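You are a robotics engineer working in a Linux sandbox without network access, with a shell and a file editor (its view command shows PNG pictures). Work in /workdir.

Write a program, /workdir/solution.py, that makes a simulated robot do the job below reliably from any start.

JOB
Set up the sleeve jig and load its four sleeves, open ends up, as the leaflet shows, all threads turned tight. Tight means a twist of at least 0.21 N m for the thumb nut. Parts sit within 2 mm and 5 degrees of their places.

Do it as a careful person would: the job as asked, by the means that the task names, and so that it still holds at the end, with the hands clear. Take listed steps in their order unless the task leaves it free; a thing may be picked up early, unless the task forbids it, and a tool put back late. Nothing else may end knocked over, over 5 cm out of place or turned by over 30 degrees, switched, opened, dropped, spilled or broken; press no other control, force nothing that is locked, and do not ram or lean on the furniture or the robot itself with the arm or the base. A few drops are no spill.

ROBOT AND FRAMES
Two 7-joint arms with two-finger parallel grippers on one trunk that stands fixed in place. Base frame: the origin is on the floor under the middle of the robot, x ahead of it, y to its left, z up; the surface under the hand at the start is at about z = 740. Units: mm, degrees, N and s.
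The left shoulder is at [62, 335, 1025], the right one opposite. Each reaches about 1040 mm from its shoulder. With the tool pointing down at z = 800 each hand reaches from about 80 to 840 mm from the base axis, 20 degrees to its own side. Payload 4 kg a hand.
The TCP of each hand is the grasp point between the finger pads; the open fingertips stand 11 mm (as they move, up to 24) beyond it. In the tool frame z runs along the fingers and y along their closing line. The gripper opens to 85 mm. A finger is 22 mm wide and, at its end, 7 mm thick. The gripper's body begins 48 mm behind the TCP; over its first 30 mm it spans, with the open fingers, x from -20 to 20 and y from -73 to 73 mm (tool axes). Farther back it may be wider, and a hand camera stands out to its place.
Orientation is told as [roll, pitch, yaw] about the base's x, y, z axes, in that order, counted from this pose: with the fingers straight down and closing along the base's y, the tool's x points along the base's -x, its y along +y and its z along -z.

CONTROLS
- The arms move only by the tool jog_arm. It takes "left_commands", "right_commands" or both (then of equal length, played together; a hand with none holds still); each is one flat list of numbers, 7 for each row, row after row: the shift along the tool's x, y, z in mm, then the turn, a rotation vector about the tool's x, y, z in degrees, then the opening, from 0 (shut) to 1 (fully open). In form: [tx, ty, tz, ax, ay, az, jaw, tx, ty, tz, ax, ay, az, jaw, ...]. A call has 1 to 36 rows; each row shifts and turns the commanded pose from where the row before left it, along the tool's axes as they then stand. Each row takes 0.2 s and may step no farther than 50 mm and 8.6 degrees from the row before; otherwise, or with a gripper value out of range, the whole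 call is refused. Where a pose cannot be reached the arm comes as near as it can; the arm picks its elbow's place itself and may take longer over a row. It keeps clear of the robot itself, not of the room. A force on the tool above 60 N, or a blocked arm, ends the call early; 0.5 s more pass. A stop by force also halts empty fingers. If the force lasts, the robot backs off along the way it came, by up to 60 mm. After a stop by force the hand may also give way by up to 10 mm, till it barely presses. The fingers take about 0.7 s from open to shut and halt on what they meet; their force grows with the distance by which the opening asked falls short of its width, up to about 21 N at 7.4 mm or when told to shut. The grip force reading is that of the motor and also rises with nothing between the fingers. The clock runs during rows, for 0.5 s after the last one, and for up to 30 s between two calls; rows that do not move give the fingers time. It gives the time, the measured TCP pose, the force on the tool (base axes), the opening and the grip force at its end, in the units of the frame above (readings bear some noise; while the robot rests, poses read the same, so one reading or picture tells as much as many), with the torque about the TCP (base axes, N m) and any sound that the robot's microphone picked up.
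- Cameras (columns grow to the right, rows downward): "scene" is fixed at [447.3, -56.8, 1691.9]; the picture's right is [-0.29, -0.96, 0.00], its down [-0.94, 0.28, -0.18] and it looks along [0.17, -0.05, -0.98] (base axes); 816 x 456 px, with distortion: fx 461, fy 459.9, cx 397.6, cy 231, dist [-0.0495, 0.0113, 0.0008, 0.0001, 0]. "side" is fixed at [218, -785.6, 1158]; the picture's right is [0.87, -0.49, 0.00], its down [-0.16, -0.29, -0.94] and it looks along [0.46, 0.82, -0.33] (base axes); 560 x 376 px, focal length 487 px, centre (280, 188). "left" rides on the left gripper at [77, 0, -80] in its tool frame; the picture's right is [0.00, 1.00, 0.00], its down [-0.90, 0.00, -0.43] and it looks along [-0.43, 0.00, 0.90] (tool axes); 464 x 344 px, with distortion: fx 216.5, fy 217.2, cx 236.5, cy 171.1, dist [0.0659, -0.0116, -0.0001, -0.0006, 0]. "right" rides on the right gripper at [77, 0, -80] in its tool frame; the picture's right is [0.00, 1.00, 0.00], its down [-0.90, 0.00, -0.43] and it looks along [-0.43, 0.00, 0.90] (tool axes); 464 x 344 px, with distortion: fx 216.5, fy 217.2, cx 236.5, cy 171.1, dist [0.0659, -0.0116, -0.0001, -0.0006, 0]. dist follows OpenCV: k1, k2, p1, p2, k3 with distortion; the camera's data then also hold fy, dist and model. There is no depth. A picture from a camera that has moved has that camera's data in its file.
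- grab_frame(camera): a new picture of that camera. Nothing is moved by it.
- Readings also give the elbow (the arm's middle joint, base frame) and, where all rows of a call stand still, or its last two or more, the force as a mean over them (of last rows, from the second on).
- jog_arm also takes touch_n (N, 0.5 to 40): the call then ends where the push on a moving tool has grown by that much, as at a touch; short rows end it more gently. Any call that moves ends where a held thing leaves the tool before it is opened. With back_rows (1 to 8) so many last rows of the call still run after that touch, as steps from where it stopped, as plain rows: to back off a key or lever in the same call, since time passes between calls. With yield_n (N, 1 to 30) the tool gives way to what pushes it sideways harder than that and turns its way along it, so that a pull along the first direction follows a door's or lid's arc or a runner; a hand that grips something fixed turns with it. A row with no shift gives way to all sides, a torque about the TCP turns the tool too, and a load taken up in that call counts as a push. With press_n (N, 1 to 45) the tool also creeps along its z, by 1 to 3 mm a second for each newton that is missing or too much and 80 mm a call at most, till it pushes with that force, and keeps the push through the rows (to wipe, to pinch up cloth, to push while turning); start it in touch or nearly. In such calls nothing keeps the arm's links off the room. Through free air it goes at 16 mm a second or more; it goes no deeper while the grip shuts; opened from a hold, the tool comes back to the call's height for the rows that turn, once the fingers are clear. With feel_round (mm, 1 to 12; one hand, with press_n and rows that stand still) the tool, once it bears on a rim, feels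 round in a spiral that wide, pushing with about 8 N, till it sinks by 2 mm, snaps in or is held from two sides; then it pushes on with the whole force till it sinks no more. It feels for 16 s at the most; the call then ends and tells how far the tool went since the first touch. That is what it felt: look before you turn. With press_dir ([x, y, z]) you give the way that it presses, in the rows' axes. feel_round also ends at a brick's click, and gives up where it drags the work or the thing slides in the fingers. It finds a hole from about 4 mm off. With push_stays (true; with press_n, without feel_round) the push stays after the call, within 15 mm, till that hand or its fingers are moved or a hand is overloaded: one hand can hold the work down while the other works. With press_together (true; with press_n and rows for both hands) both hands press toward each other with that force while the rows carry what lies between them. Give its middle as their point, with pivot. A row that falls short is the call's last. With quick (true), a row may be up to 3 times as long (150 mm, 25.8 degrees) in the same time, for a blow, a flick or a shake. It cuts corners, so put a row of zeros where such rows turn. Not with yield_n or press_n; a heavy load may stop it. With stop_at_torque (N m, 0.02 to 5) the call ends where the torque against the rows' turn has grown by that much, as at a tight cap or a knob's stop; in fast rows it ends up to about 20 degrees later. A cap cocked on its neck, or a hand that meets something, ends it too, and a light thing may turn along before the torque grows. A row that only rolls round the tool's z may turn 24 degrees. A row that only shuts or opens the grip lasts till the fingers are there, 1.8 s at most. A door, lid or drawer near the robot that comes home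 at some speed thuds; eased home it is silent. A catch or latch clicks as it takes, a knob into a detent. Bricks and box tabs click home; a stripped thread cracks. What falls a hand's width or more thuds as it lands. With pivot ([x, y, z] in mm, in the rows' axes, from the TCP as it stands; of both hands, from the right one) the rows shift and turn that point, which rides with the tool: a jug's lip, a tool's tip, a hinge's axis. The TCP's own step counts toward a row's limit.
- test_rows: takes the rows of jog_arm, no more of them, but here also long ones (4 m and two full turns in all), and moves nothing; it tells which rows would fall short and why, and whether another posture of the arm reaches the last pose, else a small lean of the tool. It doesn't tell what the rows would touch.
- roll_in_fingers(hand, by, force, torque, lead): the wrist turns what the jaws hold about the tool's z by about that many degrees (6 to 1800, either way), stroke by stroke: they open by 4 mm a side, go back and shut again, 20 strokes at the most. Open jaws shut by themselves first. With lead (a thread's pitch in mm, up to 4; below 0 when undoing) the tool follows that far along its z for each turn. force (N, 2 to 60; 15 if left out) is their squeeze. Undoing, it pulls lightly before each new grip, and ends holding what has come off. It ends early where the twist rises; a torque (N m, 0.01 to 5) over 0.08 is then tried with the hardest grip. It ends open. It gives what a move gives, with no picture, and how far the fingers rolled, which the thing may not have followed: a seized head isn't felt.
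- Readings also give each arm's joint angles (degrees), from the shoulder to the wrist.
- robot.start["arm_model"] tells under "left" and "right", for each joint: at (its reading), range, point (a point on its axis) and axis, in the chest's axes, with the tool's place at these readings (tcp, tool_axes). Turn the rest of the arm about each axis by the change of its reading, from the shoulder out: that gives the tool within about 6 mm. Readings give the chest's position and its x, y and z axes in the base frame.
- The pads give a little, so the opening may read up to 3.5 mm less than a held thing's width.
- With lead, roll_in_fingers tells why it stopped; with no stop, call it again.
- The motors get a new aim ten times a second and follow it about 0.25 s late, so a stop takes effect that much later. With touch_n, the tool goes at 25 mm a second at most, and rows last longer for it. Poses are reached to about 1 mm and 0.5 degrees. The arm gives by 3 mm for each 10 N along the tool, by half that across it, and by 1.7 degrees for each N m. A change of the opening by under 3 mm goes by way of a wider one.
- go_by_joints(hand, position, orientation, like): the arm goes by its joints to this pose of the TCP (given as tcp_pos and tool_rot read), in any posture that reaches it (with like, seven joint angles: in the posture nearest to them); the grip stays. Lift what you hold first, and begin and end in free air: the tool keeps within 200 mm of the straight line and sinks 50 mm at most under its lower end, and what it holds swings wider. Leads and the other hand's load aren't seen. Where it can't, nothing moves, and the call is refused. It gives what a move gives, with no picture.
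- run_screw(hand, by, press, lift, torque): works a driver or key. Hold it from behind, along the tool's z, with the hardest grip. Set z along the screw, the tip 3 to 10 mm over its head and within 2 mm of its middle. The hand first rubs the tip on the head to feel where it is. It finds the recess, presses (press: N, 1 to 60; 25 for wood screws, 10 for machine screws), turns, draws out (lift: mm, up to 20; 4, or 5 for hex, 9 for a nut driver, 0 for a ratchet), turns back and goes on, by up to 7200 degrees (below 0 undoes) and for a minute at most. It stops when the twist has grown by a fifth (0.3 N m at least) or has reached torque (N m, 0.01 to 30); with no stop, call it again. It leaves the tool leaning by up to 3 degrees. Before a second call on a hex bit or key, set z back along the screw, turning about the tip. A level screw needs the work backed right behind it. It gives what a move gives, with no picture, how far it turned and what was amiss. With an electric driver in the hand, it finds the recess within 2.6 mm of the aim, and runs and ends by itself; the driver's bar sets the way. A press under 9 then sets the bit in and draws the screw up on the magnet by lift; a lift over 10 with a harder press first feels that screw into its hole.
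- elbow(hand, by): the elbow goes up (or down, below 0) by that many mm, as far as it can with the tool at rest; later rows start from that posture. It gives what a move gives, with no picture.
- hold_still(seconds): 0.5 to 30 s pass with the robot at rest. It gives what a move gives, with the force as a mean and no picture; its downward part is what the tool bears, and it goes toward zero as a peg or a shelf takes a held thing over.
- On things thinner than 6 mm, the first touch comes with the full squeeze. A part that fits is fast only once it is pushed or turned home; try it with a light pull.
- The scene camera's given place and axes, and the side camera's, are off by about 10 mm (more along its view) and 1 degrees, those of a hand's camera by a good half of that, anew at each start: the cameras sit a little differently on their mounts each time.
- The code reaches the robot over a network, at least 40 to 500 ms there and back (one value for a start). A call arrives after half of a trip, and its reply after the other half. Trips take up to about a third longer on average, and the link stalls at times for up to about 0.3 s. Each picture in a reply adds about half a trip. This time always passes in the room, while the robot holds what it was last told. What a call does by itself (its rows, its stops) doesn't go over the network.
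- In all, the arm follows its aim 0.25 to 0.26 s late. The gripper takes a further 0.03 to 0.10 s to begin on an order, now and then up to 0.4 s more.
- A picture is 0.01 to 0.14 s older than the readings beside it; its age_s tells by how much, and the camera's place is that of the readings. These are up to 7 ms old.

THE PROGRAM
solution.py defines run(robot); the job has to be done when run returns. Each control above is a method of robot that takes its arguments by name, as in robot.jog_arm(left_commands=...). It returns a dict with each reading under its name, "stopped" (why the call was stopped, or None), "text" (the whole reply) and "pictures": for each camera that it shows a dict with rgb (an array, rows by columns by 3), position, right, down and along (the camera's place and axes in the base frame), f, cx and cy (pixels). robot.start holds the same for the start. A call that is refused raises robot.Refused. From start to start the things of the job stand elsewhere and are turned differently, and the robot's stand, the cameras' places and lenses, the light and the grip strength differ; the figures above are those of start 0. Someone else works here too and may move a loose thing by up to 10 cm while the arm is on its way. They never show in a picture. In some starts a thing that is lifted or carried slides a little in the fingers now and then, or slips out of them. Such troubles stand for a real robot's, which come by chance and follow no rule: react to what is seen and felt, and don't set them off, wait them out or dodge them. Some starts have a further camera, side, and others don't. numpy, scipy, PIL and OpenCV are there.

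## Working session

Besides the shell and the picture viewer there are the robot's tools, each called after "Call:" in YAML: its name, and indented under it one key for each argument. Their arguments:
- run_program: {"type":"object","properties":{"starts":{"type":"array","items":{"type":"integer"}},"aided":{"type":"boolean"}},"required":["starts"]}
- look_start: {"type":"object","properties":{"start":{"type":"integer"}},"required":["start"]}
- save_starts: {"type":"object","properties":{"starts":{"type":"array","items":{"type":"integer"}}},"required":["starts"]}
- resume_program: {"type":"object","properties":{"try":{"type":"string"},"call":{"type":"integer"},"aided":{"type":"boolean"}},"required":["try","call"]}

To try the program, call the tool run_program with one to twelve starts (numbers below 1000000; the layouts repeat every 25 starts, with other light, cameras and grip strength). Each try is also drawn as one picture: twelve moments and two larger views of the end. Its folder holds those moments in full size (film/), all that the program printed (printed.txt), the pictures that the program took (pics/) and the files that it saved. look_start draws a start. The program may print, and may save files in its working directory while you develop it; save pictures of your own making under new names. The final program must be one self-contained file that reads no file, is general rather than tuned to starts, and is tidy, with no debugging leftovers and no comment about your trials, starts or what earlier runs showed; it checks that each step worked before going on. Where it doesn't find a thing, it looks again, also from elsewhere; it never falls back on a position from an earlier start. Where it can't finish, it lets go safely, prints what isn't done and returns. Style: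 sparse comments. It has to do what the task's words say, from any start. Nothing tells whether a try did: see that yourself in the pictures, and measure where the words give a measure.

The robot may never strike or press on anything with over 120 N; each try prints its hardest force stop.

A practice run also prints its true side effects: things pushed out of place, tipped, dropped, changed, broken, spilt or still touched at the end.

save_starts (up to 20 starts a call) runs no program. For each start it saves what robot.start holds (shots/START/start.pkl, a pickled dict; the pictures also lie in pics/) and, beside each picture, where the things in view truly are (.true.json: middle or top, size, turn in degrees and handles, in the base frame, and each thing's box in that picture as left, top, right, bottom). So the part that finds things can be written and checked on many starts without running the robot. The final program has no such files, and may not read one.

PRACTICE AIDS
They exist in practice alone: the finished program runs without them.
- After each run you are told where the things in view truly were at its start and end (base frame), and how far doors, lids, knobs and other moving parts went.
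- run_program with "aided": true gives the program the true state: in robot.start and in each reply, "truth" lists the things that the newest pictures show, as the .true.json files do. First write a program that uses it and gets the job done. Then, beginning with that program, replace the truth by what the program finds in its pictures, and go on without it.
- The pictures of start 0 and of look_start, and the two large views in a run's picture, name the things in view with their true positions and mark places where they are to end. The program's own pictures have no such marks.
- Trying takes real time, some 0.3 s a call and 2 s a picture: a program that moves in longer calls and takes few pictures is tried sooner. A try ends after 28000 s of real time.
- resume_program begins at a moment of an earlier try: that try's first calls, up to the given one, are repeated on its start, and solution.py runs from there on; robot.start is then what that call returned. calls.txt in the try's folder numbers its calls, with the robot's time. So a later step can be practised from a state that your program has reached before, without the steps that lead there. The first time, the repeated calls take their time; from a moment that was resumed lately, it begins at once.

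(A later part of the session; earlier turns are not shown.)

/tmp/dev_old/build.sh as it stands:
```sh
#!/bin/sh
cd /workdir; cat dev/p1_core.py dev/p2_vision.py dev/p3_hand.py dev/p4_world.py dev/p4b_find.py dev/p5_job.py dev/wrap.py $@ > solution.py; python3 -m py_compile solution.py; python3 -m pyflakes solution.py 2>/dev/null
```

```bash
cd /workdir; ls; ls dev runs; wc -l dev/*.py; cat dev/build.sh; cat dev/wrap.py
```

```text
__pycache__
dev
pics
runs
shots
solution.py
start0
dev:
base.py
build.sh
collect.py
exp1.py
mont.py
off.py
p1_core.py
p2_vision.py
p3_hand.py
p4_world.py
p4b_find.py
p4c_round.py
p5_job.py
vis.py
wrap.py

runs:
003_start8
004_start0
005_start0
006_start0
007_start1
007_start10
007_start14
007_start8
008_start0
008_start1
009_start22
009_start4
   46 dev/base.py
   32 dev/collect.py
   45 dev/exp1.py
   11 dev/mont.py
   41 dev/off.py
  122 dev/p1_core.py
  371 dev/p2_vision.py
  184 dev/p3_hand.py
  197 dev/p4_world.py
   79 dev/p4b_find.py
   84 dev/p4c_round.py
  514 dev/p5_job.py
   45 dev/vis.py
   43 dev/wrap.py
 1814 total
#!/bin/sh
cd /workdir; cat dev/p1_core.py dev/p2_vision.py dev/p3_hand.py dev/p4_world.py dev/p4b_find.py dev/p4c_round.py dev/p5_job.py dev/wrap.py $@ > solution.py; python3 -m py_compile solution.py; python3 -m pyflakes solution.py 2>/dev/null


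# ---- development wrapper ----
import pickle as _pk, time as _tm, traceback as _tb
np.set_printoptions(precision=1, suppress=True, linewidth=200)
class _Rec:
    def __init__(s, robot):
        s._r = robot; s.start = robot.start; s.Refused = robot.Refused; s.log = [('start', {}, s._strip(robot.start))]; s.n = 0
        s.f = open('calls.log', 'w'); s.truth = None
    def _strip(s, rep):
        return {k: ({c: {a: b for a, b in p.items() if a != 'rgb'} for c, p in v.items()} if k == 'pictures' else v) for k, v in rep.items()}
    def __getattr__(s, name):
        def call(**k):
            rep = getattr(s._r, name)(**k); s.n += 1
            s.log.append((name, k, s._strip(rep)))
            h = k.get('hand') or k.get('camera') or ('left' if 'left_commands' in k else 'right')
            ex = {a: (b[:110] if isinstance(b, str) else b) for a, b in rep.items() if not a.startswith(('left_', 'right_', 'chest', 'stopped in', 'stops so')) and a not in ('text', 'pictures', 'truth', 'clock', 'taken') and b is not None and 'joints allow' not in a}
            o = {a: b for a, b in k.items() if 'commands' not in a and a not in ('hand', 'camera')}
            if h + '_tcp_pos' in rep:
                g = lambda a: str(rep[h + '_' + a]).replace(',', '')
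                print(s.n, rep['clock'], h[0], name[:4], o or '', g('tcp_pos'), g('tool_rot'), 'F', g('wrist_force'), 'Tz', rep[h + '_ft_torque'][2], 'o', g('opening'), 'j7', rep[h + '_joint angles'][6], ex or '', file=s.f, flush=True)
            else:
                print(s.n, h[0], name, ex or '', file=s.f, flush=True)
            if 'truth' in rep: s.truth = rep['truth']
            return rep
        return call
_real_run = run
def run(robot):
    global _REC
    _REC = r = _Rec(robot); t = _tm.time()
    try: _real_run(r)
    finally:
        _pk.dump(r.log, open('log.pkl', 'wb')); print('real time', round(_tm.time() - t), 'cpu', round(_tm.process_time()))
def _dbg(*a):
    print(f'[{_REC.n} {_REC.clock():.0f}]', *[round(float(x), 2) if isinstance(x, float) else x for x in a], flush=True)
def _truth(kind, pose):
    t = _REC.truth
    if not t: return ''
    t = [q for q in (t['things'] if isinstance(t, dict) else t) if q['name'] == kind.name]
    if not t: return 'truth: none'
    q = min(t, key=lambda q: norm(q['centre'] - pose.pos))
    return f"truth-est {np.array(q['centre']) - pose.pos} tilt {q['tilt']} yaw {q['yaw']}"
_Rec.clock = lambda s: next(r['clock'] for _, _, r in s.log[::-1] if 'clock' in r)
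```

```bash
cd /workdir; cat dev/p1_core.py dev/p2_vision.py
```

```text
"""Sets up the sleeve jig: nests, guide bridge, thumb nuts, then the four sleeves."""
import copy
import functools
import itertools

import cv2
import numpy as np
from scipy.ndimage import map_coordinates
from scipy.optimize import least_squares, minimize
from scipy.spatial.transform import Rotation

X, Y, Z = np.eye(3)
TOOL_DOWN = np.diag([-1.0, 1.0, -1.0])
UPPER_ARM, FOREARM, WRIST_TO_TCP = 420.8, 314.4, 309.5
REACH = 716.0
SURFACE = 740.0
MAX_LEAN = 56.0


class Setback(Exception):
    """A step did not work; looking again may mend it."""


def norm(v):
    return np.linalg.norm(v, axis=-1)


def cross(a, b):
    return np.array([a[1] * b[2] - a[2] * b[1], a[2] * b[0] - a[0] * b[2], a[0] * b[1] - a[1] * b[0]], float)


def unit(v):
    return v / np.maximum(norm(v), 1e-9)[..., None]


def flat(v):
    return np.asarray(v, float) * [1, 1, 0]


def turn(degrees):
    return cv2.Rodrigues(np.radians(np.asarray(degrees, float)))[0]


def turn_of(matrix):
    return Rotation.from_matrix(matrix).as_rotvec(degrees=True)


def angle(a, b):
    return np.degrees(np.arctan2(norm(cross(a, b)), np.dot(a, b)))


def swing(a, b):
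    """The smallest rotation that takes direction a to direction b, as a vector."""
    return unit(cross(a, b)) * angle(a, b)


def bearing(v):
    return np.degrees(np.arctan2(v[1], v[0]))


def heading(degrees):
    return turn(degrees * Z)[:, 0]


def frame_along(axis, yaw=0.0):
    return (turn(swing(Z, axis)) if axis[2] > -0.999 else turn(180 * X)) @ turn(yaw * Z)


def grid(*axes):
    return np.stack(np.meshgrid(*axes, indexing="ij"), -1).reshape(-1, len(axes)).astype(float)


def steps(half, step):
    n = int(round(half / step))
    return np.arange(-n, n + 1) * float(step)


class Pose:
    def __init__(self, pos, rot=np.eye(3)):
        self.pos, self.rot = np.array(pos, float), np.array(rot, float)

    def __call__(self, points):
        return np.asarray(points, float) @ self.rot.T + self.pos

    def __matmul__(self, other):
        return Pose(self(other.pos), self.rot @ other.rot)

    def __add__(self, shift):
        return Pose(self.pos + shift, self.rot)

    def local(self, points):
        return (np.asarray(points, float) - self.pos) @ self.rot

    def inverse(self):
        return Pose(-self.pos @ self.rot, self.rot.T)

    def nudged(self, twist, axes=np.eye(3)):
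        return Pose(self.pos + axes @ twist[:3], turn(axes @ twist[3:]) @ self.rot)

    def turned(self, degrees):
        return Pose(self.pos, self.rot @ turn(degrees))

    def levelled(self):
        return Pose(self.pos, turn(bearing(self.rot[:, 0]) * Z))

    @property
    def axis(self):
        return self.rot[:, 2]


def tool_rot(yaw, lean=np.zeros(3)):
    return turn(lean) @ turn(yaw * Z) @ TOOL_DOWN


def yaw_and_lean(rot):
    lean = swing(-Z, rot[:, 2])
    return bearing(-(turn(-lean) @ rot)[:, 0]), lean


def tip_length(opening):
    """How far the fingertips stand beyond the TCP."""
    return np.interp(opening, [0, 22, 43, 64, 85], [24.0, 23.4, 21.4, 17.4, 11.0])


# Shapes, in mm. The jig's origin is midway between the discs' top faces; its y runs to the left.
BENCH = -45.0
PLATE_TOP = -33.0
POCKET_FLOOR = -12.0
POST_SHOULDER = 24.0
BRIDGE_TOP = 34.0
STUD_TOP = 41.0
NEST_FLOOR = -4.5
HOLDER = np.array([10.0, -225.0, -19.0])
HOLE_FLOOR = -20.0
OTHER_STATION = -330.0
HOLDER_HOLES = grid([-22, 22], [-20, 20], [0])
POSTS = (128.0, -128.0)
STATIONS = ((74.0, "blue", "aluminium"), (30.0, "red", "copper"), (-30.0, "blue", "aluminium"), (-74.0, "red", "copper"))


@functools.lru_cache(maxsize=None)
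def ring(radius, z, count, y=0.0):
    a = np.arange(count) * 2 * np.pi / count
    return np.c_[radius * np.cos(a), y + radius * np.sin(a), 0 * a + z, -np.sin(a), np.cos(a), 0 * a]


def segment(a, b, count):
    a, b = np.array(a, float), np.array(b, float)
    return np.c_[a + (np.arange(count)[:, None] + 0.5) / count * (b - a), np.tile(unit(b - a), (count, 1))]


def rectangle(half_x, half_y, z, spacing):
    corners = [(half_x, half_y, z), (-half_x, half_y, z), (-half_x, -half_y, z), (half_x, -half_y, z)]
    return np.vstack([segment(a, b, int(norm(np.subtract(a, b)) / spacing))
                      for a, b in zip(corners, corners[1:] + corners[:1])])


def jig_outline(eye):
    return np.vstack([ring(45.7, 0, 90, y) for y in (-52, 52)] + [ring(12.2, 0, 28, y) for y, _, _ in STATIONS])


def holder_outline(eye):
    return np.vstack([rectangle(40, 37.5, 0, 4)] + [ring(5, 0, 12) + np.r_[hole, 0, 0, 0] for hole in HOLDER_HOLES])


class Cylinder:
    """A round part: (radius, length) sections from its top or open end, at +z, downward."""

    def __init__(self, name, colour, sections, bore, grip_depth):
        self.name, self.colour, self.bore, self.grip_depth = name, colour, bore, grip_depth
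        self.radius, self.height = sections[0][0], sum(length for _, length in sections)
        self.width, self.half = 2 * self.radius, np.array([self.radius, self.radius, self.height / 2])
        levels = self.height / 2 - np.cumsum([0] + [length for _, length in sections])
        self.sections = [(radius, top, bottom) for (radius, _), top, bottom in zip(sections, levels, levels[1:])]
        self.surface = np.vstack([ring(radius, z, 12)[:, :3] for radius, top, bottom in self.sections
                                  for z in np.linspace(top, bottom, 2 + int((top - bottom) / 6))])

    def outline(self, eye):
        parts, distance = [], norm(eye[:2])
        for radius, top, bottom in self.sections:
            count = int(np.clip(3.3 * radius, 20, 40))
            for end, z in ((1, top), (-1, bottom)):
                if end * (eye[2] - z) < 0.15 * norm(eye) or (end > 0 and radius < self.radius):
                    arc = ring(radius, z, count)
                    parts.append(arc[arc[:, :2] @ eye[:2] > radius ** 2])
                else:
                    parts.append(ring(0.96 * radius, z, count))
                    if self.bore > 4 and (end > 0 or radius < self.radius):
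                        parts.append(ring(self.bore, z, 20))
            if distance > 0.2 * norm(eye):
                for side in (1, -1):
                    foot = radius * heading(bearing(eye) + side * np.degrees(np.arccos(min(radius / distance, 1))))
                    parts.append(segment(foot + bottom * Z, foot + top * Z, int((top - bottom) / 2.2)))
        points = np.vstack(parts)
        below = np.maximum(self.sections[0][2] - points[:, 2:3], 0) * (eye[2] > 0)
        crossing = points[:, :2] + (eye[:2] - points[:, :2]) * below / (abs(eye[2]) + below + 1)
        return points[(norm(crossing) > self.radius) | (norm(points[:, :2]) > 0.9 * self.radius)
                      | (points[:, 2] > self.sections[0][2]) | (eye[2] < self.sections[0][2])]


class Bar:
    """The guide bridge, its length along y. It is the same either way up and either way round."""
    name, colour, width, height, radius = "guide bridge", "grey", 30.0, 10.0, 0.0
    half = np.array([15.0, 144.0, 5.0])
    holes = POSTS + tuple(y for y, _, _ in STATIONS)
    surface = grid([-15, 15], steps(144, 8), [-5, 5])

    def outline(self, eye):
        face, side = 5 * np.sign(eye[2] + 1e-9), 15 * np.sign(eye[0])
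        parts = [rectangle(14.8, 143.8, face, 4)] + [ring(6.0, face, 16, y) for y in self.holes]
        if abs(eye[0]) > 30:
            parts.append(segment((side, -144, -face), (side, 144, -face), 36))
        return np.vstack(parts)


NESTS = {colour: Cylinder(f"{colour} nest", colour, [(11.0, 26.0)], 6.0, 12.0) for colour in ("red", "blue")}
SLEEVES = {metal: Cylinder(f"{metal} sleeve", metal, [(4.0, 65.0)], 3.3, 17.0) for metal in ("copper", "aluminium")}
NUT = Cylinder("thumb nut", "brass", [(14.0, 10.5), (8.5, 5.5)], 4.9, 13.5)
BRIDGE = Bar()


def finger_hulls(opening):
    """Corner points of the convex pieces of both fingers, in the tool frame."""
    half, tip = opening / 2, tip_length(opening)
    pieces = [(11, [(half, tip), (half + 7.5, tip), (half + 8, tip - 15), (half + 15, tip - 38), (half, tip - 38)]),
              (18, [(half + 1, tip - 39), (half + 19, tip - 37), (62 + half / 4, -56), (62 + half / 4, -80), (12, -80)])]
    return [np.array([(x, side * y, z) for y, z in profile for x in (-depth, depth)])
            for depth, profile in pieces for side in (1, -1)]


class View:
    """A picture of a hand camera. `mount` is the correction to where that camera is said to sit."""

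    def __init__(self, picture, mount, tool, opening):
        self.focal = np.array([picture["f"], picture.get("fy", picture["f"])])
        self.centre = np.array([picture["cx"], picture["cy"]])
        self.dist = np.array(picture.get("dist", np.zeros(5)), float)
        self.stated = Pose(picture["position"], np.c_[picture["right"], picture["down"], picture["along"]])
        self.tool, self.opening = tool, opening
        self.raw = cv2.GaussianBlur(picture["rgb"].astype(np.float32), (0, 0), 0.6)
        self.size = np.array(self.raw.shape[1::-1])
        self.remount(mount)
        self.sort_colours()
        self.find_edges()

    def remount(self, mount):
        self.camera = self.stated @ Pose(mount[:3], turn(mount[3:]))
        self.free = np.zeros(self.raw.shape[:2], bool)
        self.free[2:-2, 3:-2] = True
        self.free = self.without(map(self.tool, finger_hulls(self.opening))).free

    def without(self, hulls):
        """This view with the convex bodies blanked out."""
        view, mask = copy.copy(self), self.free.astype(np.uint8)
        for hull in hulls:
            hull = hull[self.camera.local(hull)[:, 2] > 0]
            if len(hull):
                cv2.fillConvexPoly(mask, cv2.convexHull(np.round(self.project(hull)).astype(np.int32)), 0)
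        view.free = mask > 0
        return view

    def past(self, solids, point):
        """This view without the solids that stand in front of the point."""
        def in_front(solid):
            gap = solid.distance(point)
            away = unit(solid.distance(point + 0.1 * np.eye(3)) - gap)
            return gap > 0 and (self.camera.pos - point) @ away < -gap and solid.distance(sight).min() < 40
        sight = np.linspace(point, self.camera.pos, 20)
        return self.without(solid.corners(0.5) for solid in solids if in_front(solid))

    def sort_colours(self):
        """Colour classes, with the green mat as the reference for the colour cast."""
        smooth = cv2.GaussianBlur(self.raw, (0, 0), 0.7) + 4
        red, blue = np.log(smooth[..., 0] / smooth[..., 1]), np.log(smooth[..., 2] / smooth[..., 1])
        mat = (red < -0.17) & (red > -0.8) & (blue < 0.08) & (smooth[..., 1] > 50)
        self.light = smooth[..., 1] / (np.median(smooth[..., 1][mat]) if mat.any() else 128)
        if mat.sum() > 500:
            unclipped = np.clip((259 - smooth[..., 1:].max(-1)) / 20, 0, 1)
            red = red - unclipped * (np.median(red[mat]) + 0.36)
            blue = blue - unclipped * (np.median(blue[mat]) + 0.25)
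        pale = (np.abs(red) < 0.21) & (np.abs(blue + 0.03) < 0.25) & (self.light > 0.6)
        self.colours = {
            "bench": (np.abs(red + 0.42) < 0.22) & (np.abs(blue + 0.25) < 0.2) & (self.light > 0.2),
            "grey": pale,
            "aluminium": pale,
            "red": (red > 0.4) & (blue > -0.4 * red),
            "blue": (blue > 0.25) & (red < -0.3),
            "copper": (red > 0.25) & (blue < np.minimum(-0.25, -0.4 * red)),
            "brass": (red < 0.4) & (((red > -0.12) & (blue < np.where(smooth[..., 0] > 235, -0.17, -0.36)))
                                    | ((red > -0.35) & (blue < -0.55))),
        }

    def find_edges(self):
        """Edge direction (doubled angle) times a strength that saturates."""
        image = np.log(self.raw + 30)
        gx, gy = (cv2.Sobel(image, cv2.CV_32F, *d, scale=1 / 8) for d in ((1, 0), (0, 1)))
        field = np.dstack([(gx * gx - gy * gy).sum(-1), 2 * (gx * gy).sum(-1)])
        strength = norm(field)[..., None]
        self.field = cv2.GaussianBlur(field / (strength + 0.07 ** 2), (0, 0), 0.8)

    def project(self, points, camera=None):
        q = (camera or self.camera).local(points)
        x, y = q[..., 0] / np.maximum(q[..., 2], 1), q[..., 1] / np.maximum(q[..., 2], 1)
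        k1, k2, p1, p2, k3 = self.dist
        r = np.minimum(x * x + y * y, 2.5)
        gain = 1 + r * (k1 + r * (k2 + r * k3)) + 2 * (p1 * y + p2 * x)
        return np.clip(np.stack([x * gain + p2 * r, y * gain + p1 * r], -1) * self.focal + self.centre, -3000, 3000)

    def ray(self, pixel):
        matrix = np.array([[self.focal[0], 0, self.centre[0]], [0, self.focal[1], self.centre[1]], [0, 0, 1]])
        return unit(self.camera.rot @ [*cv2.undistortPoints(np.array([[pixel]], float), matrix, self.dist).ravel(), 1])

    def on_level(self, pixel, z):
        ray = self.ray(pixel)
        return self.camera.pos + ray * (z - self.camera.pos[2]) / min(ray[2], -0.05)

    def at(self, image, pixels):
        index = np.clip(np.round(pixels), 0, self.size - 1).astype(int)
        return image[index[..., 1], index[..., 0]]

    def sees(self, points):
        return self.at(self.free, self.project(points))

    def share(self, colour, points):
        """The part of the visible points that has this colour."""
        pixels = self.project(points)
        seen = self.at(self.free, pixels)
        return self.at(self.colours[colour], pixels)[seen].sum() / max(seen.sum(), 0.3 * len(points))

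    def trace(self, outline, pose, floor=-np.inf):
        """The outline's visible points in its own frame, their pixels and their normals in the picture."""
        model = outline(pose.local(self.camera.pos))
        points = pose(model[:, :3])
        pixels = self.project(points)
        tangents = unit(self.project(pose(model[:, :3] + 0.1 * model[:, 3:])) - pixels)
        keep = self.at(self.free, pixels) & (points[:, 2] > floor)
        return model[keep, :3], pixels[keep], np.c_[tangents[:, 1], -tangents[:, 0]][keep]

    def edge_match(self, pixels, normals):
        doubled = np.c_[normals[:, 0] ** 2 - normals[:, 1] ** 2, 2 * normals[:, 0] * normals[:, 1]]
        return (self.at(self.field, pixels) * doubled).sum(-1) * self.at(self.free, pixels)

    def nearest_edges(self, pixels, normals, span):
        """The strongest edge near each pixel along its normal, and whether there is one."""
        t = steps(span + 1, 0.25)
        xy = pixels[:, None] + normals[:, None] * t[:, None]
        profile = np.stack([map_coordinates(self.raw[..., c], [xy[..., 1], xy[..., 0]], order=1, mode="nearest")
                            for c in range(3)], -1)
        slope, t = norm(profile[:, 4:] - profile[:, :-4]), t[2:-2]
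        best = np.clip((slope * np.exp(-0.5 * (t / span) ** 2)).argmax(1), 2, len(t) - 3)
        before, peak, after = (slope[np.arange(len(best)), best + d] for d in (-2, 0, 2))
        offset = t[best] + np.clip(0.25 * (before - after) / np.minimum(before - 2 * peak + after, -1e-6), -0.5, 0.5)
        found = (peak > 3 + 0.02 * profile.mean((1, 2))) & (peak >= before) & (peak >= after)
        return pixels + normals * offset[:, None], found


def search(views, outline, poses, shifts, floor=-np.inf):
    """The pose and shift at which the outline lies best on edges, with its score."""
    best = (-1.0, poses[0])
    for pose in poses:
        total, count = np.zeros(len(shifts)), 0
        for view in views:
            points, _, normals = view.trace(outline, pose, floor)
            total += view.edge_match(view.project(pose(points) + shifts[:, None]), normals).sum(-1)
            count += len(points)
        score = total / max(count, 30)
        if score.max() > best[0]:
            best = (score.max(), pose + shifts[score.argmax()])
    return best


def matches(view, outline, pose, span, floor=-np.inf):
    points, pixels, normals = view.trace(outline, pose, floor)
    if not len(points):
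        return points, pixels, normals, 0
    edges, found = view.nearest_edges(pixels, normals, span)
    return points[found], edges[found], normals[found], len(points)


def refine(views, outline, pose, spread, axes=np.eye(3), floor=-np.inf, spans=(3, 2, 1.5, 1.2)):
    """Fits the outline to edges. `spread` is the doubt in shift and turn about `axes`.

    Returns the pose and the part of the outline that lies on an edge."""
    spread, twist = np.maximum(spread, 1e-3), np.zeros(6)
    for span in spans:
        found = [matches(view, outline, pose.nudged(twist, axes), span, floor) for view in views]

        def errors(twist):
            moved = pose.nudged(twist, axes)
            return np.concatenate([((view.project(moved(points)) - edges) * normals).sum(1)
                                   for view, (points, edges, normals, _) in zip(views, found)])
        for _ in range(3):
            error = errors(twist)
            slope = np.stack([errors(twist + 0.01 * d) - error for d in np.eye(6)], 1) / 0.01
            weight = 1 / (1 + (error / (0.3 * span)) ** 2)
            twist = twist - np.linalg.solve(slope.T * weight @ slope + np.diag(spread ** -2),
                                            slope.T @ (weight * error) + twist / spread ** 2)
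    return pose.nudged(twist, axes), (np.abs(errors(twist)) < 0.7).sum() / max(sum(f[3] for f in found), 30)


def spot_jig(view, z):
    """Looks for the two discs on the level z."""
    places = grid(np.arange(300, 950, 3), np.arange(-600, 450, 3), [z])
    places = places[view.sees(places)]
    middle = Pose(view.on_level(view.centre * [1, 0.7], z))
    rim = ring(45.7, 0, 32)
    normals = view.project(middle(rim[:, :3] + 0.1 * rim[:, 3:])) - view.project(middle(rim[:, :3]))
    score = view.edge_match(view.project(places[:, None] + rim[:, :3]), unit(normals[:, ::-1] * [1, -1])).mean(1)
    peaks = []
    for _ in range(8):
        peaks.append(places[score.argmax()])
        score[norm(places - peaks[-1]) < 15] = -1
    best = (0.0, None)
    for a, b in itertools.combinations(peaks, 2):
        if abs(norm(a - b) - 104) < 14:
            pose = Pose((a + b) / 2, turn(((bearing(a - b)) % 180 - 90) * Z))
            best = max(best, fit_jig([view], pose, 6)[::-1], key=lambda fit: fit[0])
    return Pose([*best[1].pos[:2], z], best[1].levelled().rot) if best[0] > 0.5 else None


def fit_jig(views, guess, doubt):
    poses = [guess.nudged(np.r_[0, 0, dz, 0, 0, yaw]) for dz in (-9, -4.5, 0, 4.5, 9) for yaw in (-2, 0, 2)]
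    _, pose = search(views, jig_outline, poses, grid(steps(doubt, 1.5), steps(doubt, 1.5), [0]))
    return refine(views, jig_outline, pose, [9, 9, 9, 1, 1, 3])


def calibrate(views, jig, jig_known):
    """The camera's mount and the jig's pose from several views of the jig, and how well they agree."""
    found = []
    for view in views:
        pose, support = fit_jig([view], jig, 21)
        found.append(matches(view, jig_outline, pose, 1.5) if support > 0.45 else None)
    views, found = [v for v, f in zip(views, found) if f], [f for f in found if f]
    if len(views) < 2:
        return np.zeros(6), jig, 0.0
    spread = np.r_[8, 8, 8, 1.5, 1.5, 1.5, [1, 1, 0.3, 0.02] if jig_known else [50, 50, 0.3, 50]]

    def jig_at(p):
        return jig.nudged(np.r_[p[6:9], 0, 0, p[9]])

    def errors(p):
        mount, pose = Pose(p[:3], turn(p[3:6])), jig_at(p)
        return np.concatenate([((view.project(pose(points), view.stated @ mount) - edges) * normals).sum(1)
                               for view, (points, edges, normals, _) in zip(views, found)] + [0.3 * p / spread])
    p = least_squares(errors, np.zeros(10), loss="soft_l1").x
    for span in (2, 1.5, 1.2):
        for view in views:
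            view.remount(p[:6])
        found = [matches(view, jig_outline, jig_at(p), span) for view in views]
        p = least_squares(errors, p, loss="cauchy", f_scale=0.3).x
    return p[:6], jig_at(p), (np.abs(errors(p)[:-10]) < 0.7).sum() / sum(f[3] for f in found)


def blobs(view, colour):
    """Middle pixel and area of each patch of this colour."""
    mask = cv2.morphologyEx((view.colours[colour] & view.free).astype(np.uint8), cv2.MORPH_CLOSE, np.ones((3, 3), np.uint8))
    _, _, stats, middles = cv2.connectedComponentsWithStats(mask)
    return [(middle, area) for middle, area in zip(middles[1:], stats[1:, 4]) if area > 15]


class Chart:
    """Several views laid together on one level, seen from above."""
    CELL = 2.0

    def __init__(self, views, centre, z, reach=440):
        side = steps(reach, self.CELL)
        self.places = (grid(side, side, [0]) + [centre[0], centre[1], z]).reshape(len(side), len(side), 3)
        seen, bench, pale = np.zeros((3, len(side), len(side)), np.float32)
        for view in views:
            pixels = view.project(self.places)
            weight = view.at(view.free, pixels) * unit(view.camera.pos - self.places)[..., 2] ** 4
            seen += weight
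            bench += weight * view.at(view.colours["bench"], pixels)
            pale += weight * view.at(view.colours["grey"], pixels)
        self.bench, self.pale = bench / (seen + 1e-3), pale / (seen + 1e-3)

    def best_match(self, pale_boxes, bench_boxes, yaws, allowed):
        """Where boxes (x, y, half x, half y) are best filled with pale and with bench colour."""
        side = steps(max(max(abs(x) + hx, abs(y) + hy) for x, y, hx, hy in pale_boxes + bench_boxes) * 1.15, self.CELL)
        cells = grid(side, side, [0]).reshape(len(side), len(side), 3)
        allowed, best = allowed(self.places), (-1.0, None)
        for yaw in yaws:
            local, score = cells @ turn(yaw * Z), allowed.astype(np.float32)
            for layer, boxes in ((self.pale, pale_boxes), (self.bench, bench_boxes)):
                kernel = sum((np.abs(local[..., 0] - x) <= hx) & (np.abs(local[..., 1] - y) <= hy) for x, y, hx, hy in boxes)
                score = score * cv2.filter2D(layer, -1, (kernel / kernel.sum()).astype(np.float32))
            if score.max() > best[0]:
                best = (score.max(), Pose(self.places.reshape(-1, 3)[score.argmax()], turn(yaw * Z)))
        return best

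    def is_bare(self, points):
        index = np.clip(np.round((points - self.places[0, 0]) / self.CELL), 0, len(self.bench) - 1).astype(int)
        return self.bench[index[:, 0], index[:, 1]].mean() > 0.85
```

```bash
cd /workdir; cat dev/p3_hand.py dev/p4_world.py
```

```text
class Hand:
    """One arm, its gripper and its camera."""

    def __init__(self, robot, name):
        self.robot, self.name = robot, name
        self.side = 1 if name == "left" else -1
        start = robot.start
        self.shoulder = start["chest position"] + np.array(start["arm_model"][name]["point"][1]) @ start["chest axes"]
        self.mount = np.zeros(6)
        self.jig = None
        self.jaw = 85.0
        self.load = self.lost = None
        self.parked = False
        self.read(start)
        self.lose_aim()
        camera = start["pictures"][name]
        self.eye, self.gaze = self.pose.local(camera["position"]), np.array(camera["along"]) @ self.pose.rot

    def lose_aim(self):
        self.aim, self.doubt = self.pose, 4.0

    def read(self, reply):
        def get(key):
            return reply[f"{self.name}_{key}"]
        rot = Rotation.from_euler("xyz", get("tool_rot"), degrees=True).as_matrix() @ TOOL_DOWN
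        self.pose = Pose(get("tcp_pos"), rot)
        self.opening = get("opening")
        self.last_joint = get("joint angles")[6]
        self.force = np.array(reply.get(f"{self.name}_mean force", get("wrist_force")))
        self.torque = np.array(get("ft_torque"))
        return reply

    def to_wrist(self, pose):
        return pose.pos - WRIST_TO_TCP * pose.axis - self.shoulder

    def outward(self, point):
        return unit(flat(point - self.shoulder))

    def winding(self, pose):
        """How far the last joint is turned from the stop at which the camera faces the shoulder."""
        return (self.side * (yaw_and_lean(pose.rot)[0] - bearing(self.to_wrist(pose))) + 15) % 360 - 15

    def reaches(self, pose):
        wrist = self.to_wrist(pose)
        distance, hinge = norm(wrist), cross(Z, unit(flat(wrist)))
        if not 250 < distance < REACH:
            return False
        dip = np.arccos((distance ** 2 + FOREARM ** 2 - UPPER_ARM ** 2) / (2 * distance * FOREARM))
        forearm = turn(np.degrees(dip) * hinge) @ unit(wrist)
        margin = 40 * abs(pose.axis @ hinge)
        return (pose.axis @ cross(hinge, forearm) > 0.05 and angle(pose.axis, forearm) < 111
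                and 8 + margin < self.winding(pose) < 315 - margin)

    def drawn_in(self, pose):
        """The pose, brought toward the shoulder if it is too far off."""
        wrist = self.to_wrist(pose)
        return pose + -unit(flat(wrist)) * max(0.0, norm(flat(wrist)) - np.sqrt(REACH ** 2 - wrist[2] ** 2) + 1)

    def facing(self, point, winding, lean=0.0):
        """A tool orientation over the point, leaning away from the shoulder."""
        out = self.outward(point)
        return tool_rot(bearing(out) + self.side * winding, lean * cross(out, Z))

    def peering(self, point, direction, distance):
        """The pose in which the camera looks at the point from that direction."""
        away = unit(flat(direction))
        rot = tool_rot(bearing(-away), (angle(direction, Z) - angle(self.gaze, Z)) * cross(Z, away))
        return Pose(point + distance * direction - rot @ self.eye, rot)

    def path(self, start, goal, wound, step):
        yaw0, lean0 = yaw_and_lean(start.rot)
        yaw1, lean1 = yaw_and_lean(goal.rot)
        spin = (yaw1 - yaw0 + 180) % 360 - 180
        if abs(spin) > 20:
            needed = self.side * (self.winding(goal) - wound) + bearing(self.to_wrist(goal)) - bearing(self.to_wrist(start))
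            spin += 360 * round((needed - spin) / 360)
        count = int(np.ceil(max(norm(goal.pos - start.pos) / step, (abs(spin) + norm(lean1 - lean0)) / 8.0, 1e-3)))
        speed = np.ones(count) if count < 3 else np.r_[0.35, 0.7, np.ones(count - 2), 0.7, 0.35]
        return [Pose(start.pos + s * (goal.pos - start.pos), tool_rot(yaw0 + s * spin, lean0 + s * (lean1 - lean0)))
                for s in np.cumsum(speed) / speed.sum()]

    def play(self, poses, **options):
        """Sends the poses as rows. Returns True if a touch, or the torque asked for, ended them."""
        for first in range(0, len(poses), 36):
            batch = poses[first:first + 36]
            reply = self.read(self.robot.jog_arm(**self.rows(batch), **options))
            stopped = reply["stopped"] or ""
            short = any("out of reach" in key for key in reply)
            if "on the row's line" in stopped:
                way = unit(batch[-1].pos - self.aim.pos)
                self.aim = Pose(self.aim.pos + way * (way @ (self.pose.pos - self.aim.pos)), batch[-1].rot)
                self.doubt += 0.3
            elif stopped or short:
                self.lose_aim()
            else:
                self.aim = batch[-1]
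            if self.load and ("left the tool" in stopped or self.opening < self.load.kind.width / 3):
                self.lost, self.load = self.load.kind, None
                raise Setback(f"the {self.lost.name} slipped out of the fingers")
            if "was asked" in stopped:
                return True
            if stopped or short:
                raise Setback(f"the {self.name} hand was stopped: {stopped or 'out of reach'}")
        return False

    def course(self, goals, step):
        poses, start = [], self.aim
        wound = self.winding(start)
        wound += 360 * round((165 - self.last_joint - wound) / 360)
        for goal in goals:
            poses += self.path(start, goal, wound, step)
            start, wound = goal, self.winding(goal)
        return poses

    def rows(self, poses):
        moves = [a.inverse() @ b for a, b in zip([self.aim] + poses, poses)]
        rows = [float(v) for move in moves for v in (*move.pos, *turn_of(move.rot), min(self.jaw / 85.0, 1.0))]
        return {f"{self.name}_commands": rows}

    def can_go(self, *goals):
        poses = self.course(goals, 40)
        return "fall short" not in self.robot.test_rows(**self.rows(poses[::-1 - len(poses) // 36][::-1]))["text"]

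    def move(self, *goals, step=None):
        """Goes through the poses in free air and comes to rest at the last."""
        self.doubt += 0.02 + (0.003 * norm(goals[-1].pos - self.aim.pos)) ** 2
        self.play(self.course(goals, step or (25 if self.load else 42)) + [goals[-1]] * 2)
        gain = self.doubt / (self.doubt + 0.4)
        self.aim = self.aim.nudged(gain * np.r_[self.pose.pos - self.aim.pos, turn_of(self.pose.rot @ self.aim.rot.T)])
        self.doubt *= 1 - gain

    def settle(self, goal, tolerance=0.55):
        """Works off what the joints' friction leaves of the way to a pose near by."""
        for gain in (1.0, 0.7, 0.7, 0.5):
            shift, twist = goal.pos - self.pose.pos, turn_of(goal.rot @ self.pose.rot.T)
            if norm(shift * [1, 1, 0.5]) < tolerance and norm(twist) < 0.45:
                return
            target = self.aim.nudged(gain * np.r_[shift, twist])
            self.play(self.course([target], 10) + [target])

    def feel(self, goal, force, step=5.0):
        """Goes slowly to the pose. Returns True if a touch ended that."""
        return self.play(self.course([goal], step) + [goal], touch_n=force)

    def press(self, poses, force, **options):
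        """Goes through the poses while pushing downward, then eases off."""
        down = [float(v) for v in -Z @ self.pose.rot]
        self.read(self.robot.jog_arm(**self.rows(poses), press_n=force, press_dir=down, **options))
        self.lose_aim()

    def feel_for_hole(self, width):
        self.press([self.aim] * 2, 10, feel_round=width)

    def wiggle(self, degrees):
        swings = degrees * np.sin(np.linspace(0, 2 * np.pi, 25))
        self.press([self.aim.nudged(np.r_[0, 0, 0, 0, 0, yaw]) for yaw in swings], 5)

    def screw(self, lead, torque):
        """Turns a nut down for as long as one call allows, and unwinds the wrist. Returns the angle."""
        self.load = None
        reply = self.read(self.robot.roll_in_fingers(hand=self.name, by=1800, lead=lead, torque=torque))
        self.jaw = self.opening
        self.lose_aim()
        unwind = self.side * (self.last_joint - np.clip(self.last_joint, -70, 70))
        self.move(self.aim.nudged(np.r_[0, 0, 0, 0, 0, unwind]))
        return reply["fingers rolled"]

    def resists(self, torque):
        """Whether the gripped thing withstands this clockwise twist."""
        return self.play([self.aim.turned(degrees * Z) for degrees in range(2, 40, 2)], stop_at_torque=torque)

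    def open(self, width):
        self.jaw, self.load = width, None
        self.play([self.aim])

    def shut(self):
        self.jaw = 0.0
        self.play([self.aim])

    def look(self):
        picture = self.robot.grab_frame(camera=self.name)["pictures"][self.name]
        return View(picture, self.mount, self.pose, self.opening)


class Solid:
    """A box whose upright edges are rounded by `radius`."""

    def __init__(self, pose, half, radius=0.0):
        self.pose, self.half, self.radius = pose, np.array(half, float), radius

    def distance(self, points):
        q = np.abs(self.pose.local(points)) - self.half
        around = q[..., :2] + self.radius
        side = norm(np.maximum(around, 0)) + np.minimum(around.max(-1), 0) - self.radius
        return np.hypot(np.maximum(side, 0), np.maximum(q[..., 2], 0)) + np.minimum(np.maximum(side, q[..., 2]), 0)

    def corners(self, margin=0.0):
        rim = ring(self.radius + margin, 0, 24)[:, :3]
        inner = self.half + [-self.radius, -self.radius, margin]
        return self.pose((grid(*[(-1, 1)] * 3)[:, None] * inner + rim).reshape(-1, 3))


class Thing(Solid):
    def __init__(self, kind, pose):
        super().__init__(pose, kind.half, kind.radius)
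        self.kind = kind


class Slot:
    """A part's place in the jig's frame. Its foot meets the jig at `entry`; `rim` is the surface round it."""

    def __init__(self, kind, y, bottom, entry, rim, max_lean):
        self.kind, self.depth, self.rim, self.max_lean = kind, entry - bottom, rim, max_lean
        self.seat = Pose([0, y, bottom + kind.height / 2])
        self.thing = None

    def __str__(self):
        y = self.seat.pos[1]
        return self.kind.name + (f" {abs(y):.0f} mm {'left' if y > 0 else 'right'} of the middle" if y else "")


def fixtures(jig, holder):
    def block(frame, x, y, half_x, half_y, low, high, radius=0.0):
        return Solid(frame @ Pose([x, y, (low + high) / 2]), (half_x, half_y, (high - low) / 2), radius)
    solids = [block(jig, 0, 0, 2000, 2000, BENCH - 100, BENCH), block(jig, 0, 0, 57.5, 150, BENCH, PLATE_TOP),
              block(jig, 0, -600, 130, 250, BENCH, 15),
              block(holder, 0, 0, 40, 37.5, -26, 0), block(holder, 0, 0, 66, 11, -26, -20)]
    for side in (1, -1):
        solids += [block(jig, 0, 52 * side, 46.5, 46.5, PLATE_TOP, 0, 46.5), block(jig, 135, 100 * side, 30, 7, BENCH, -31),
                   block(jig, 0, 128 * side, 9, 9, PLATE_TOP, POST_SHOULDER, 9), block(jig, 0, 128 * side, 4, 4, 0, STUD_TOP, 4)]
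        solids += [block(jig, x, 137 * side, 6, 6, PLATE_TOP, -29, 6) for x in (-44, 44)]
    return solids


def leaflet_solid(lower_edge):
    return Solid(lower_edge @ Pose([0, 0, 0], turn(30 * Y)) @ Pose([20, 0, 148]), (22, 218, 155))


@functools.lru_cache
def hand_cloud(opening):
    """Points on the outside of the fingers, the gripper, its camera and the wrist, in the tool frame."""
    points = []
    for hull, spacing in zip(finger_hulls(opening), (5, 5, 11, 11)):
        profile = hull[::2]
        for a, b in zip(profile, np.roll(profile, -1, 0)):
            line = np.linspace(a, b, int(norm(b - a) / spacing) + 2)[:-1]
            points += [line * [across, 1, 1] for across in np.linspace(-1, 1, int(2 * abs(a[0]) / spacing) + 1)]
    points += [ring(radius, z, 16)[:, :3] for radius, z in ((38, -78), (40, -110), (48, -150), (48, -200), (50, -260), (55, -320))]
    points += [grid([62, 80, 98], [-18, 0, 18], [-70, -90, -112]), grid([60, 90, 120], [-40, 0, 40], [-130, -165]),
               grid([-62], [-28, 0, 28], [-95, -120, -145])]
    return np.vstack(points)


def gaps(points, solids, limit):
    """The distance from the points to each solid that may be within the limit."""
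    middle = points.mean(0)
    size = norm(points - middle).max()
    return np.array([solid.distance(points).min() for solid in solids if solid.distance(middle) < size + limit] + [limit])


def crowding(points, solids):
    near = gaps(points, solids, 10.0)
    return np.inf if near.min() < 0.5 else 0.6 * (np.maximum(10 - near, 0) ** 2).sum()


def lean_of(tool):
    return angle(tool.axis, -Z)


def lowest(kind, pose):
    return pose(kind.surface)[:, 2].min()


def lowest_fingertip(tool, span):
    return tool(grid([-11, 11], [-span / 2 - 11, span / 2 + 11], [tip_length(span)]))[:, 2].min()


def gripping(tips, closing, along, span, floor):
    """The tool pose with its fingertips at a point, or as far above it as the floor asks."""
    tool = Pose(tips - tip_length(span) * along, np.c_[cross(closing, along), closing, along])
    return tool + max(0.0, floor - lowest_fingertip(tool, span)) * Z


def bridge_grasps(pose, floor):
    length = pose.rot[:, 1]
    across = unit(cross(length, Z))
    down = cross(length, across)
    for side, roll, pitch, shift in itertools.product((1, -1), steps(40, 4), (0, 12, -12), (0, 25, -25)):
        rot = turn(roll * length) @ turn(pitch * across)
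        askew = np.degrees(np.arcsin(min(abs(rot @ across @ pose.axis), 1)))
        if askew < 25:
            tool = gripping(pose.pos + shift * length + 10 * rot @ down, side * rot @ across, rot @ down, BRIDGE.width, floor)
            yield tool, BRIDGE.width, 0.7 * abs(roll) + 1.3 * askew + abs(pitch) + 0.8 * abs(shift)


def side_grasps(kind, pose, floor, slants=(0, 10, 20, 30, 36, 42, 48, 60, 75, 90, 105, 120, 132, 138, 150, 165, 180)):
    """Grips across a round part, with the fingers at a slant to its axis."""
    _, top, bottom = kind.sections[0]
    spine = pose(np.arange(bottom + 0.5, top)[:, None] * Z)
    level = unit(cross(Z, pose.axis)) if abs(pose.axis[2]) < 0.999 else Y
    for spin, slant in itertools.product(range(0, 360, 15), slants):
        closing = turn(spin * pose.axis) @ level
        forward = cross(closing, pose.axis)
        sine, cosine = np.sin(np.radians(slant)), np.cos(np.radians(slant))
        along = sine * forward - cosine * pose.axis
        if angle(along, -Z) > MAX_LEAN or abs(closing[2]) > 0.55:
            continue
        deep = min(kind.height - 1.5, 24 if abs(cosine) > 0.6 else kind.height / 2 + 11)
        across = 9 * sine if slant < 125 else min(9 * sine, max(kind.radius - 1.5 + 11 * cosine, 0))
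        depths = [(kind.grip_depth, 0)] * (slant < 40) + [(deep, 5)] * (slant > 25)
        for (depth, extra), side, offset in itertools.product(depths, (1, -1), (0, 4, -4)):
            tips = pose.pos + np.copysign(1, cosine) * (kind.height / 2 - depth + 11 * sine) * pose.axis + across * forward
            tool = gripping(tips + offset * cross(closing, along), side * closing, along, kind.width, floor)
            x, _, z = tool.local(spine).T
            contact = ((np.abs(x) < 11) & (z < tip_length(kind.width))).sum()
            if contact >= 4:
                yield tool, kind.width, lean_of(tool) + extra + 4 * abs(offset) + 4 * max(0, 9 - contact) + 60 * abs(closing[2])


def end_grasps(kind, pose, floor):
    """Grips on the two ends of a lying part."""
    across = unit(cross(pose.axis, Z))
    for side, lean, offset in itertools.product((1, -1), steps(30, 15), steps(8, 4)):
        along = turn(lean * pose.axis) @ cross(pose.axis, across)
        tool = gripping(pose.pos + 9 * along + offset * across, side * pose.axis, along, kind.height, floor)
        if tool.local(pose.pos)[2] < tip_length(kind.height) - 1:
            yield tool, kind.height, 30 + lean_of(tool) + 2 * abs(offset)


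def grasps(thing):
    """Ways to grip a thing: (tool pose, width between the pads, cost)."""
    kind, pose = thing.kind, thing.pose
    floor = lowest(kind, pose) + (0.7 if kind in SLEEVES.values() else 1.5)
    if kind is BRIDGE:
        return list(bridge_grasps(pose, floor))
    return [*side_grasps(kind, pose, floor), *(end_grasps(kind, pose, floor) if abs(pose.axis[2]) < 0.3 else ())]


def held(thing, tool):
    """The thing in the tool's frame, as the pads will hold it."""
    pose = tool.inverse() @ thing.pose
    if thing.kind is BRIDGE:
        pose = pose.turned(180 * Y) if pose.axis[2] > 0 else pose
        rot = turn(swing(pose.rot[:, 1], pose.rot[:, 1] * [1, 0, 1])) @ pose.rot
    elif abs(pose.axis[1]) > 0.7:
        rot = turn(-90 * np.sign(pose.axis[1]) * X)
    else:
        axis = unit(pose.axis * [1, 0, 1])
        rot = np.c_[cross(Y, axis), Y, axis]
    return Thing(thing.kind, Pose(pose.pos * [1, 0, 1], rot))


def seatings(seat, load):
    """The tool poses that put the held part at `seat`."""
    back = load.pose.inverse()
    tools = [seat.turned(spin * Z) @ back for spin in range(0, 360, 180 if load.kind is BRIDGE else 15)]
    return [tool for tool in tools if lean_of(tool) < MAX_LEAN]


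def nearest_seating(seat, load, tool):
    if load.kind is BRIDGE:
        tools = [seat.turned(spin * Z) @ load.pose.inverse() for spin in (0, 180)]
        return max(tools, key=lambda pose: np.trace(pose.rot.T @ tool.rot))
    part = tool @ load.pose
    return Pose(seat.pos, turn(swing(part.axis, seat.axis)) @ part.rot) @ load.pose.inverse()


def resting(kind, place, tilt, yaw=0.0):
    """The pose of a part that stands (tilt 0), lies (90) or stands on its head (180) on this place."""
    return Pose(place + (kind.radius if tilt == 90 else kind.height / 2) * Z, turn(yaw * Z) @ turn(tilt * Y))


def best_rest(load):
    """The most upright tilt at which the held part can be put on the bench."""
    cloud = hand_cloud(round(load.kind.width))
    for tilt in (0, 90):
        if any(tool(cloud)[:, 2].min() > -1 for tool in seatings(resting(load.kind, np.zeros(3), tilt), load)):
            return tilt
    return 180
```

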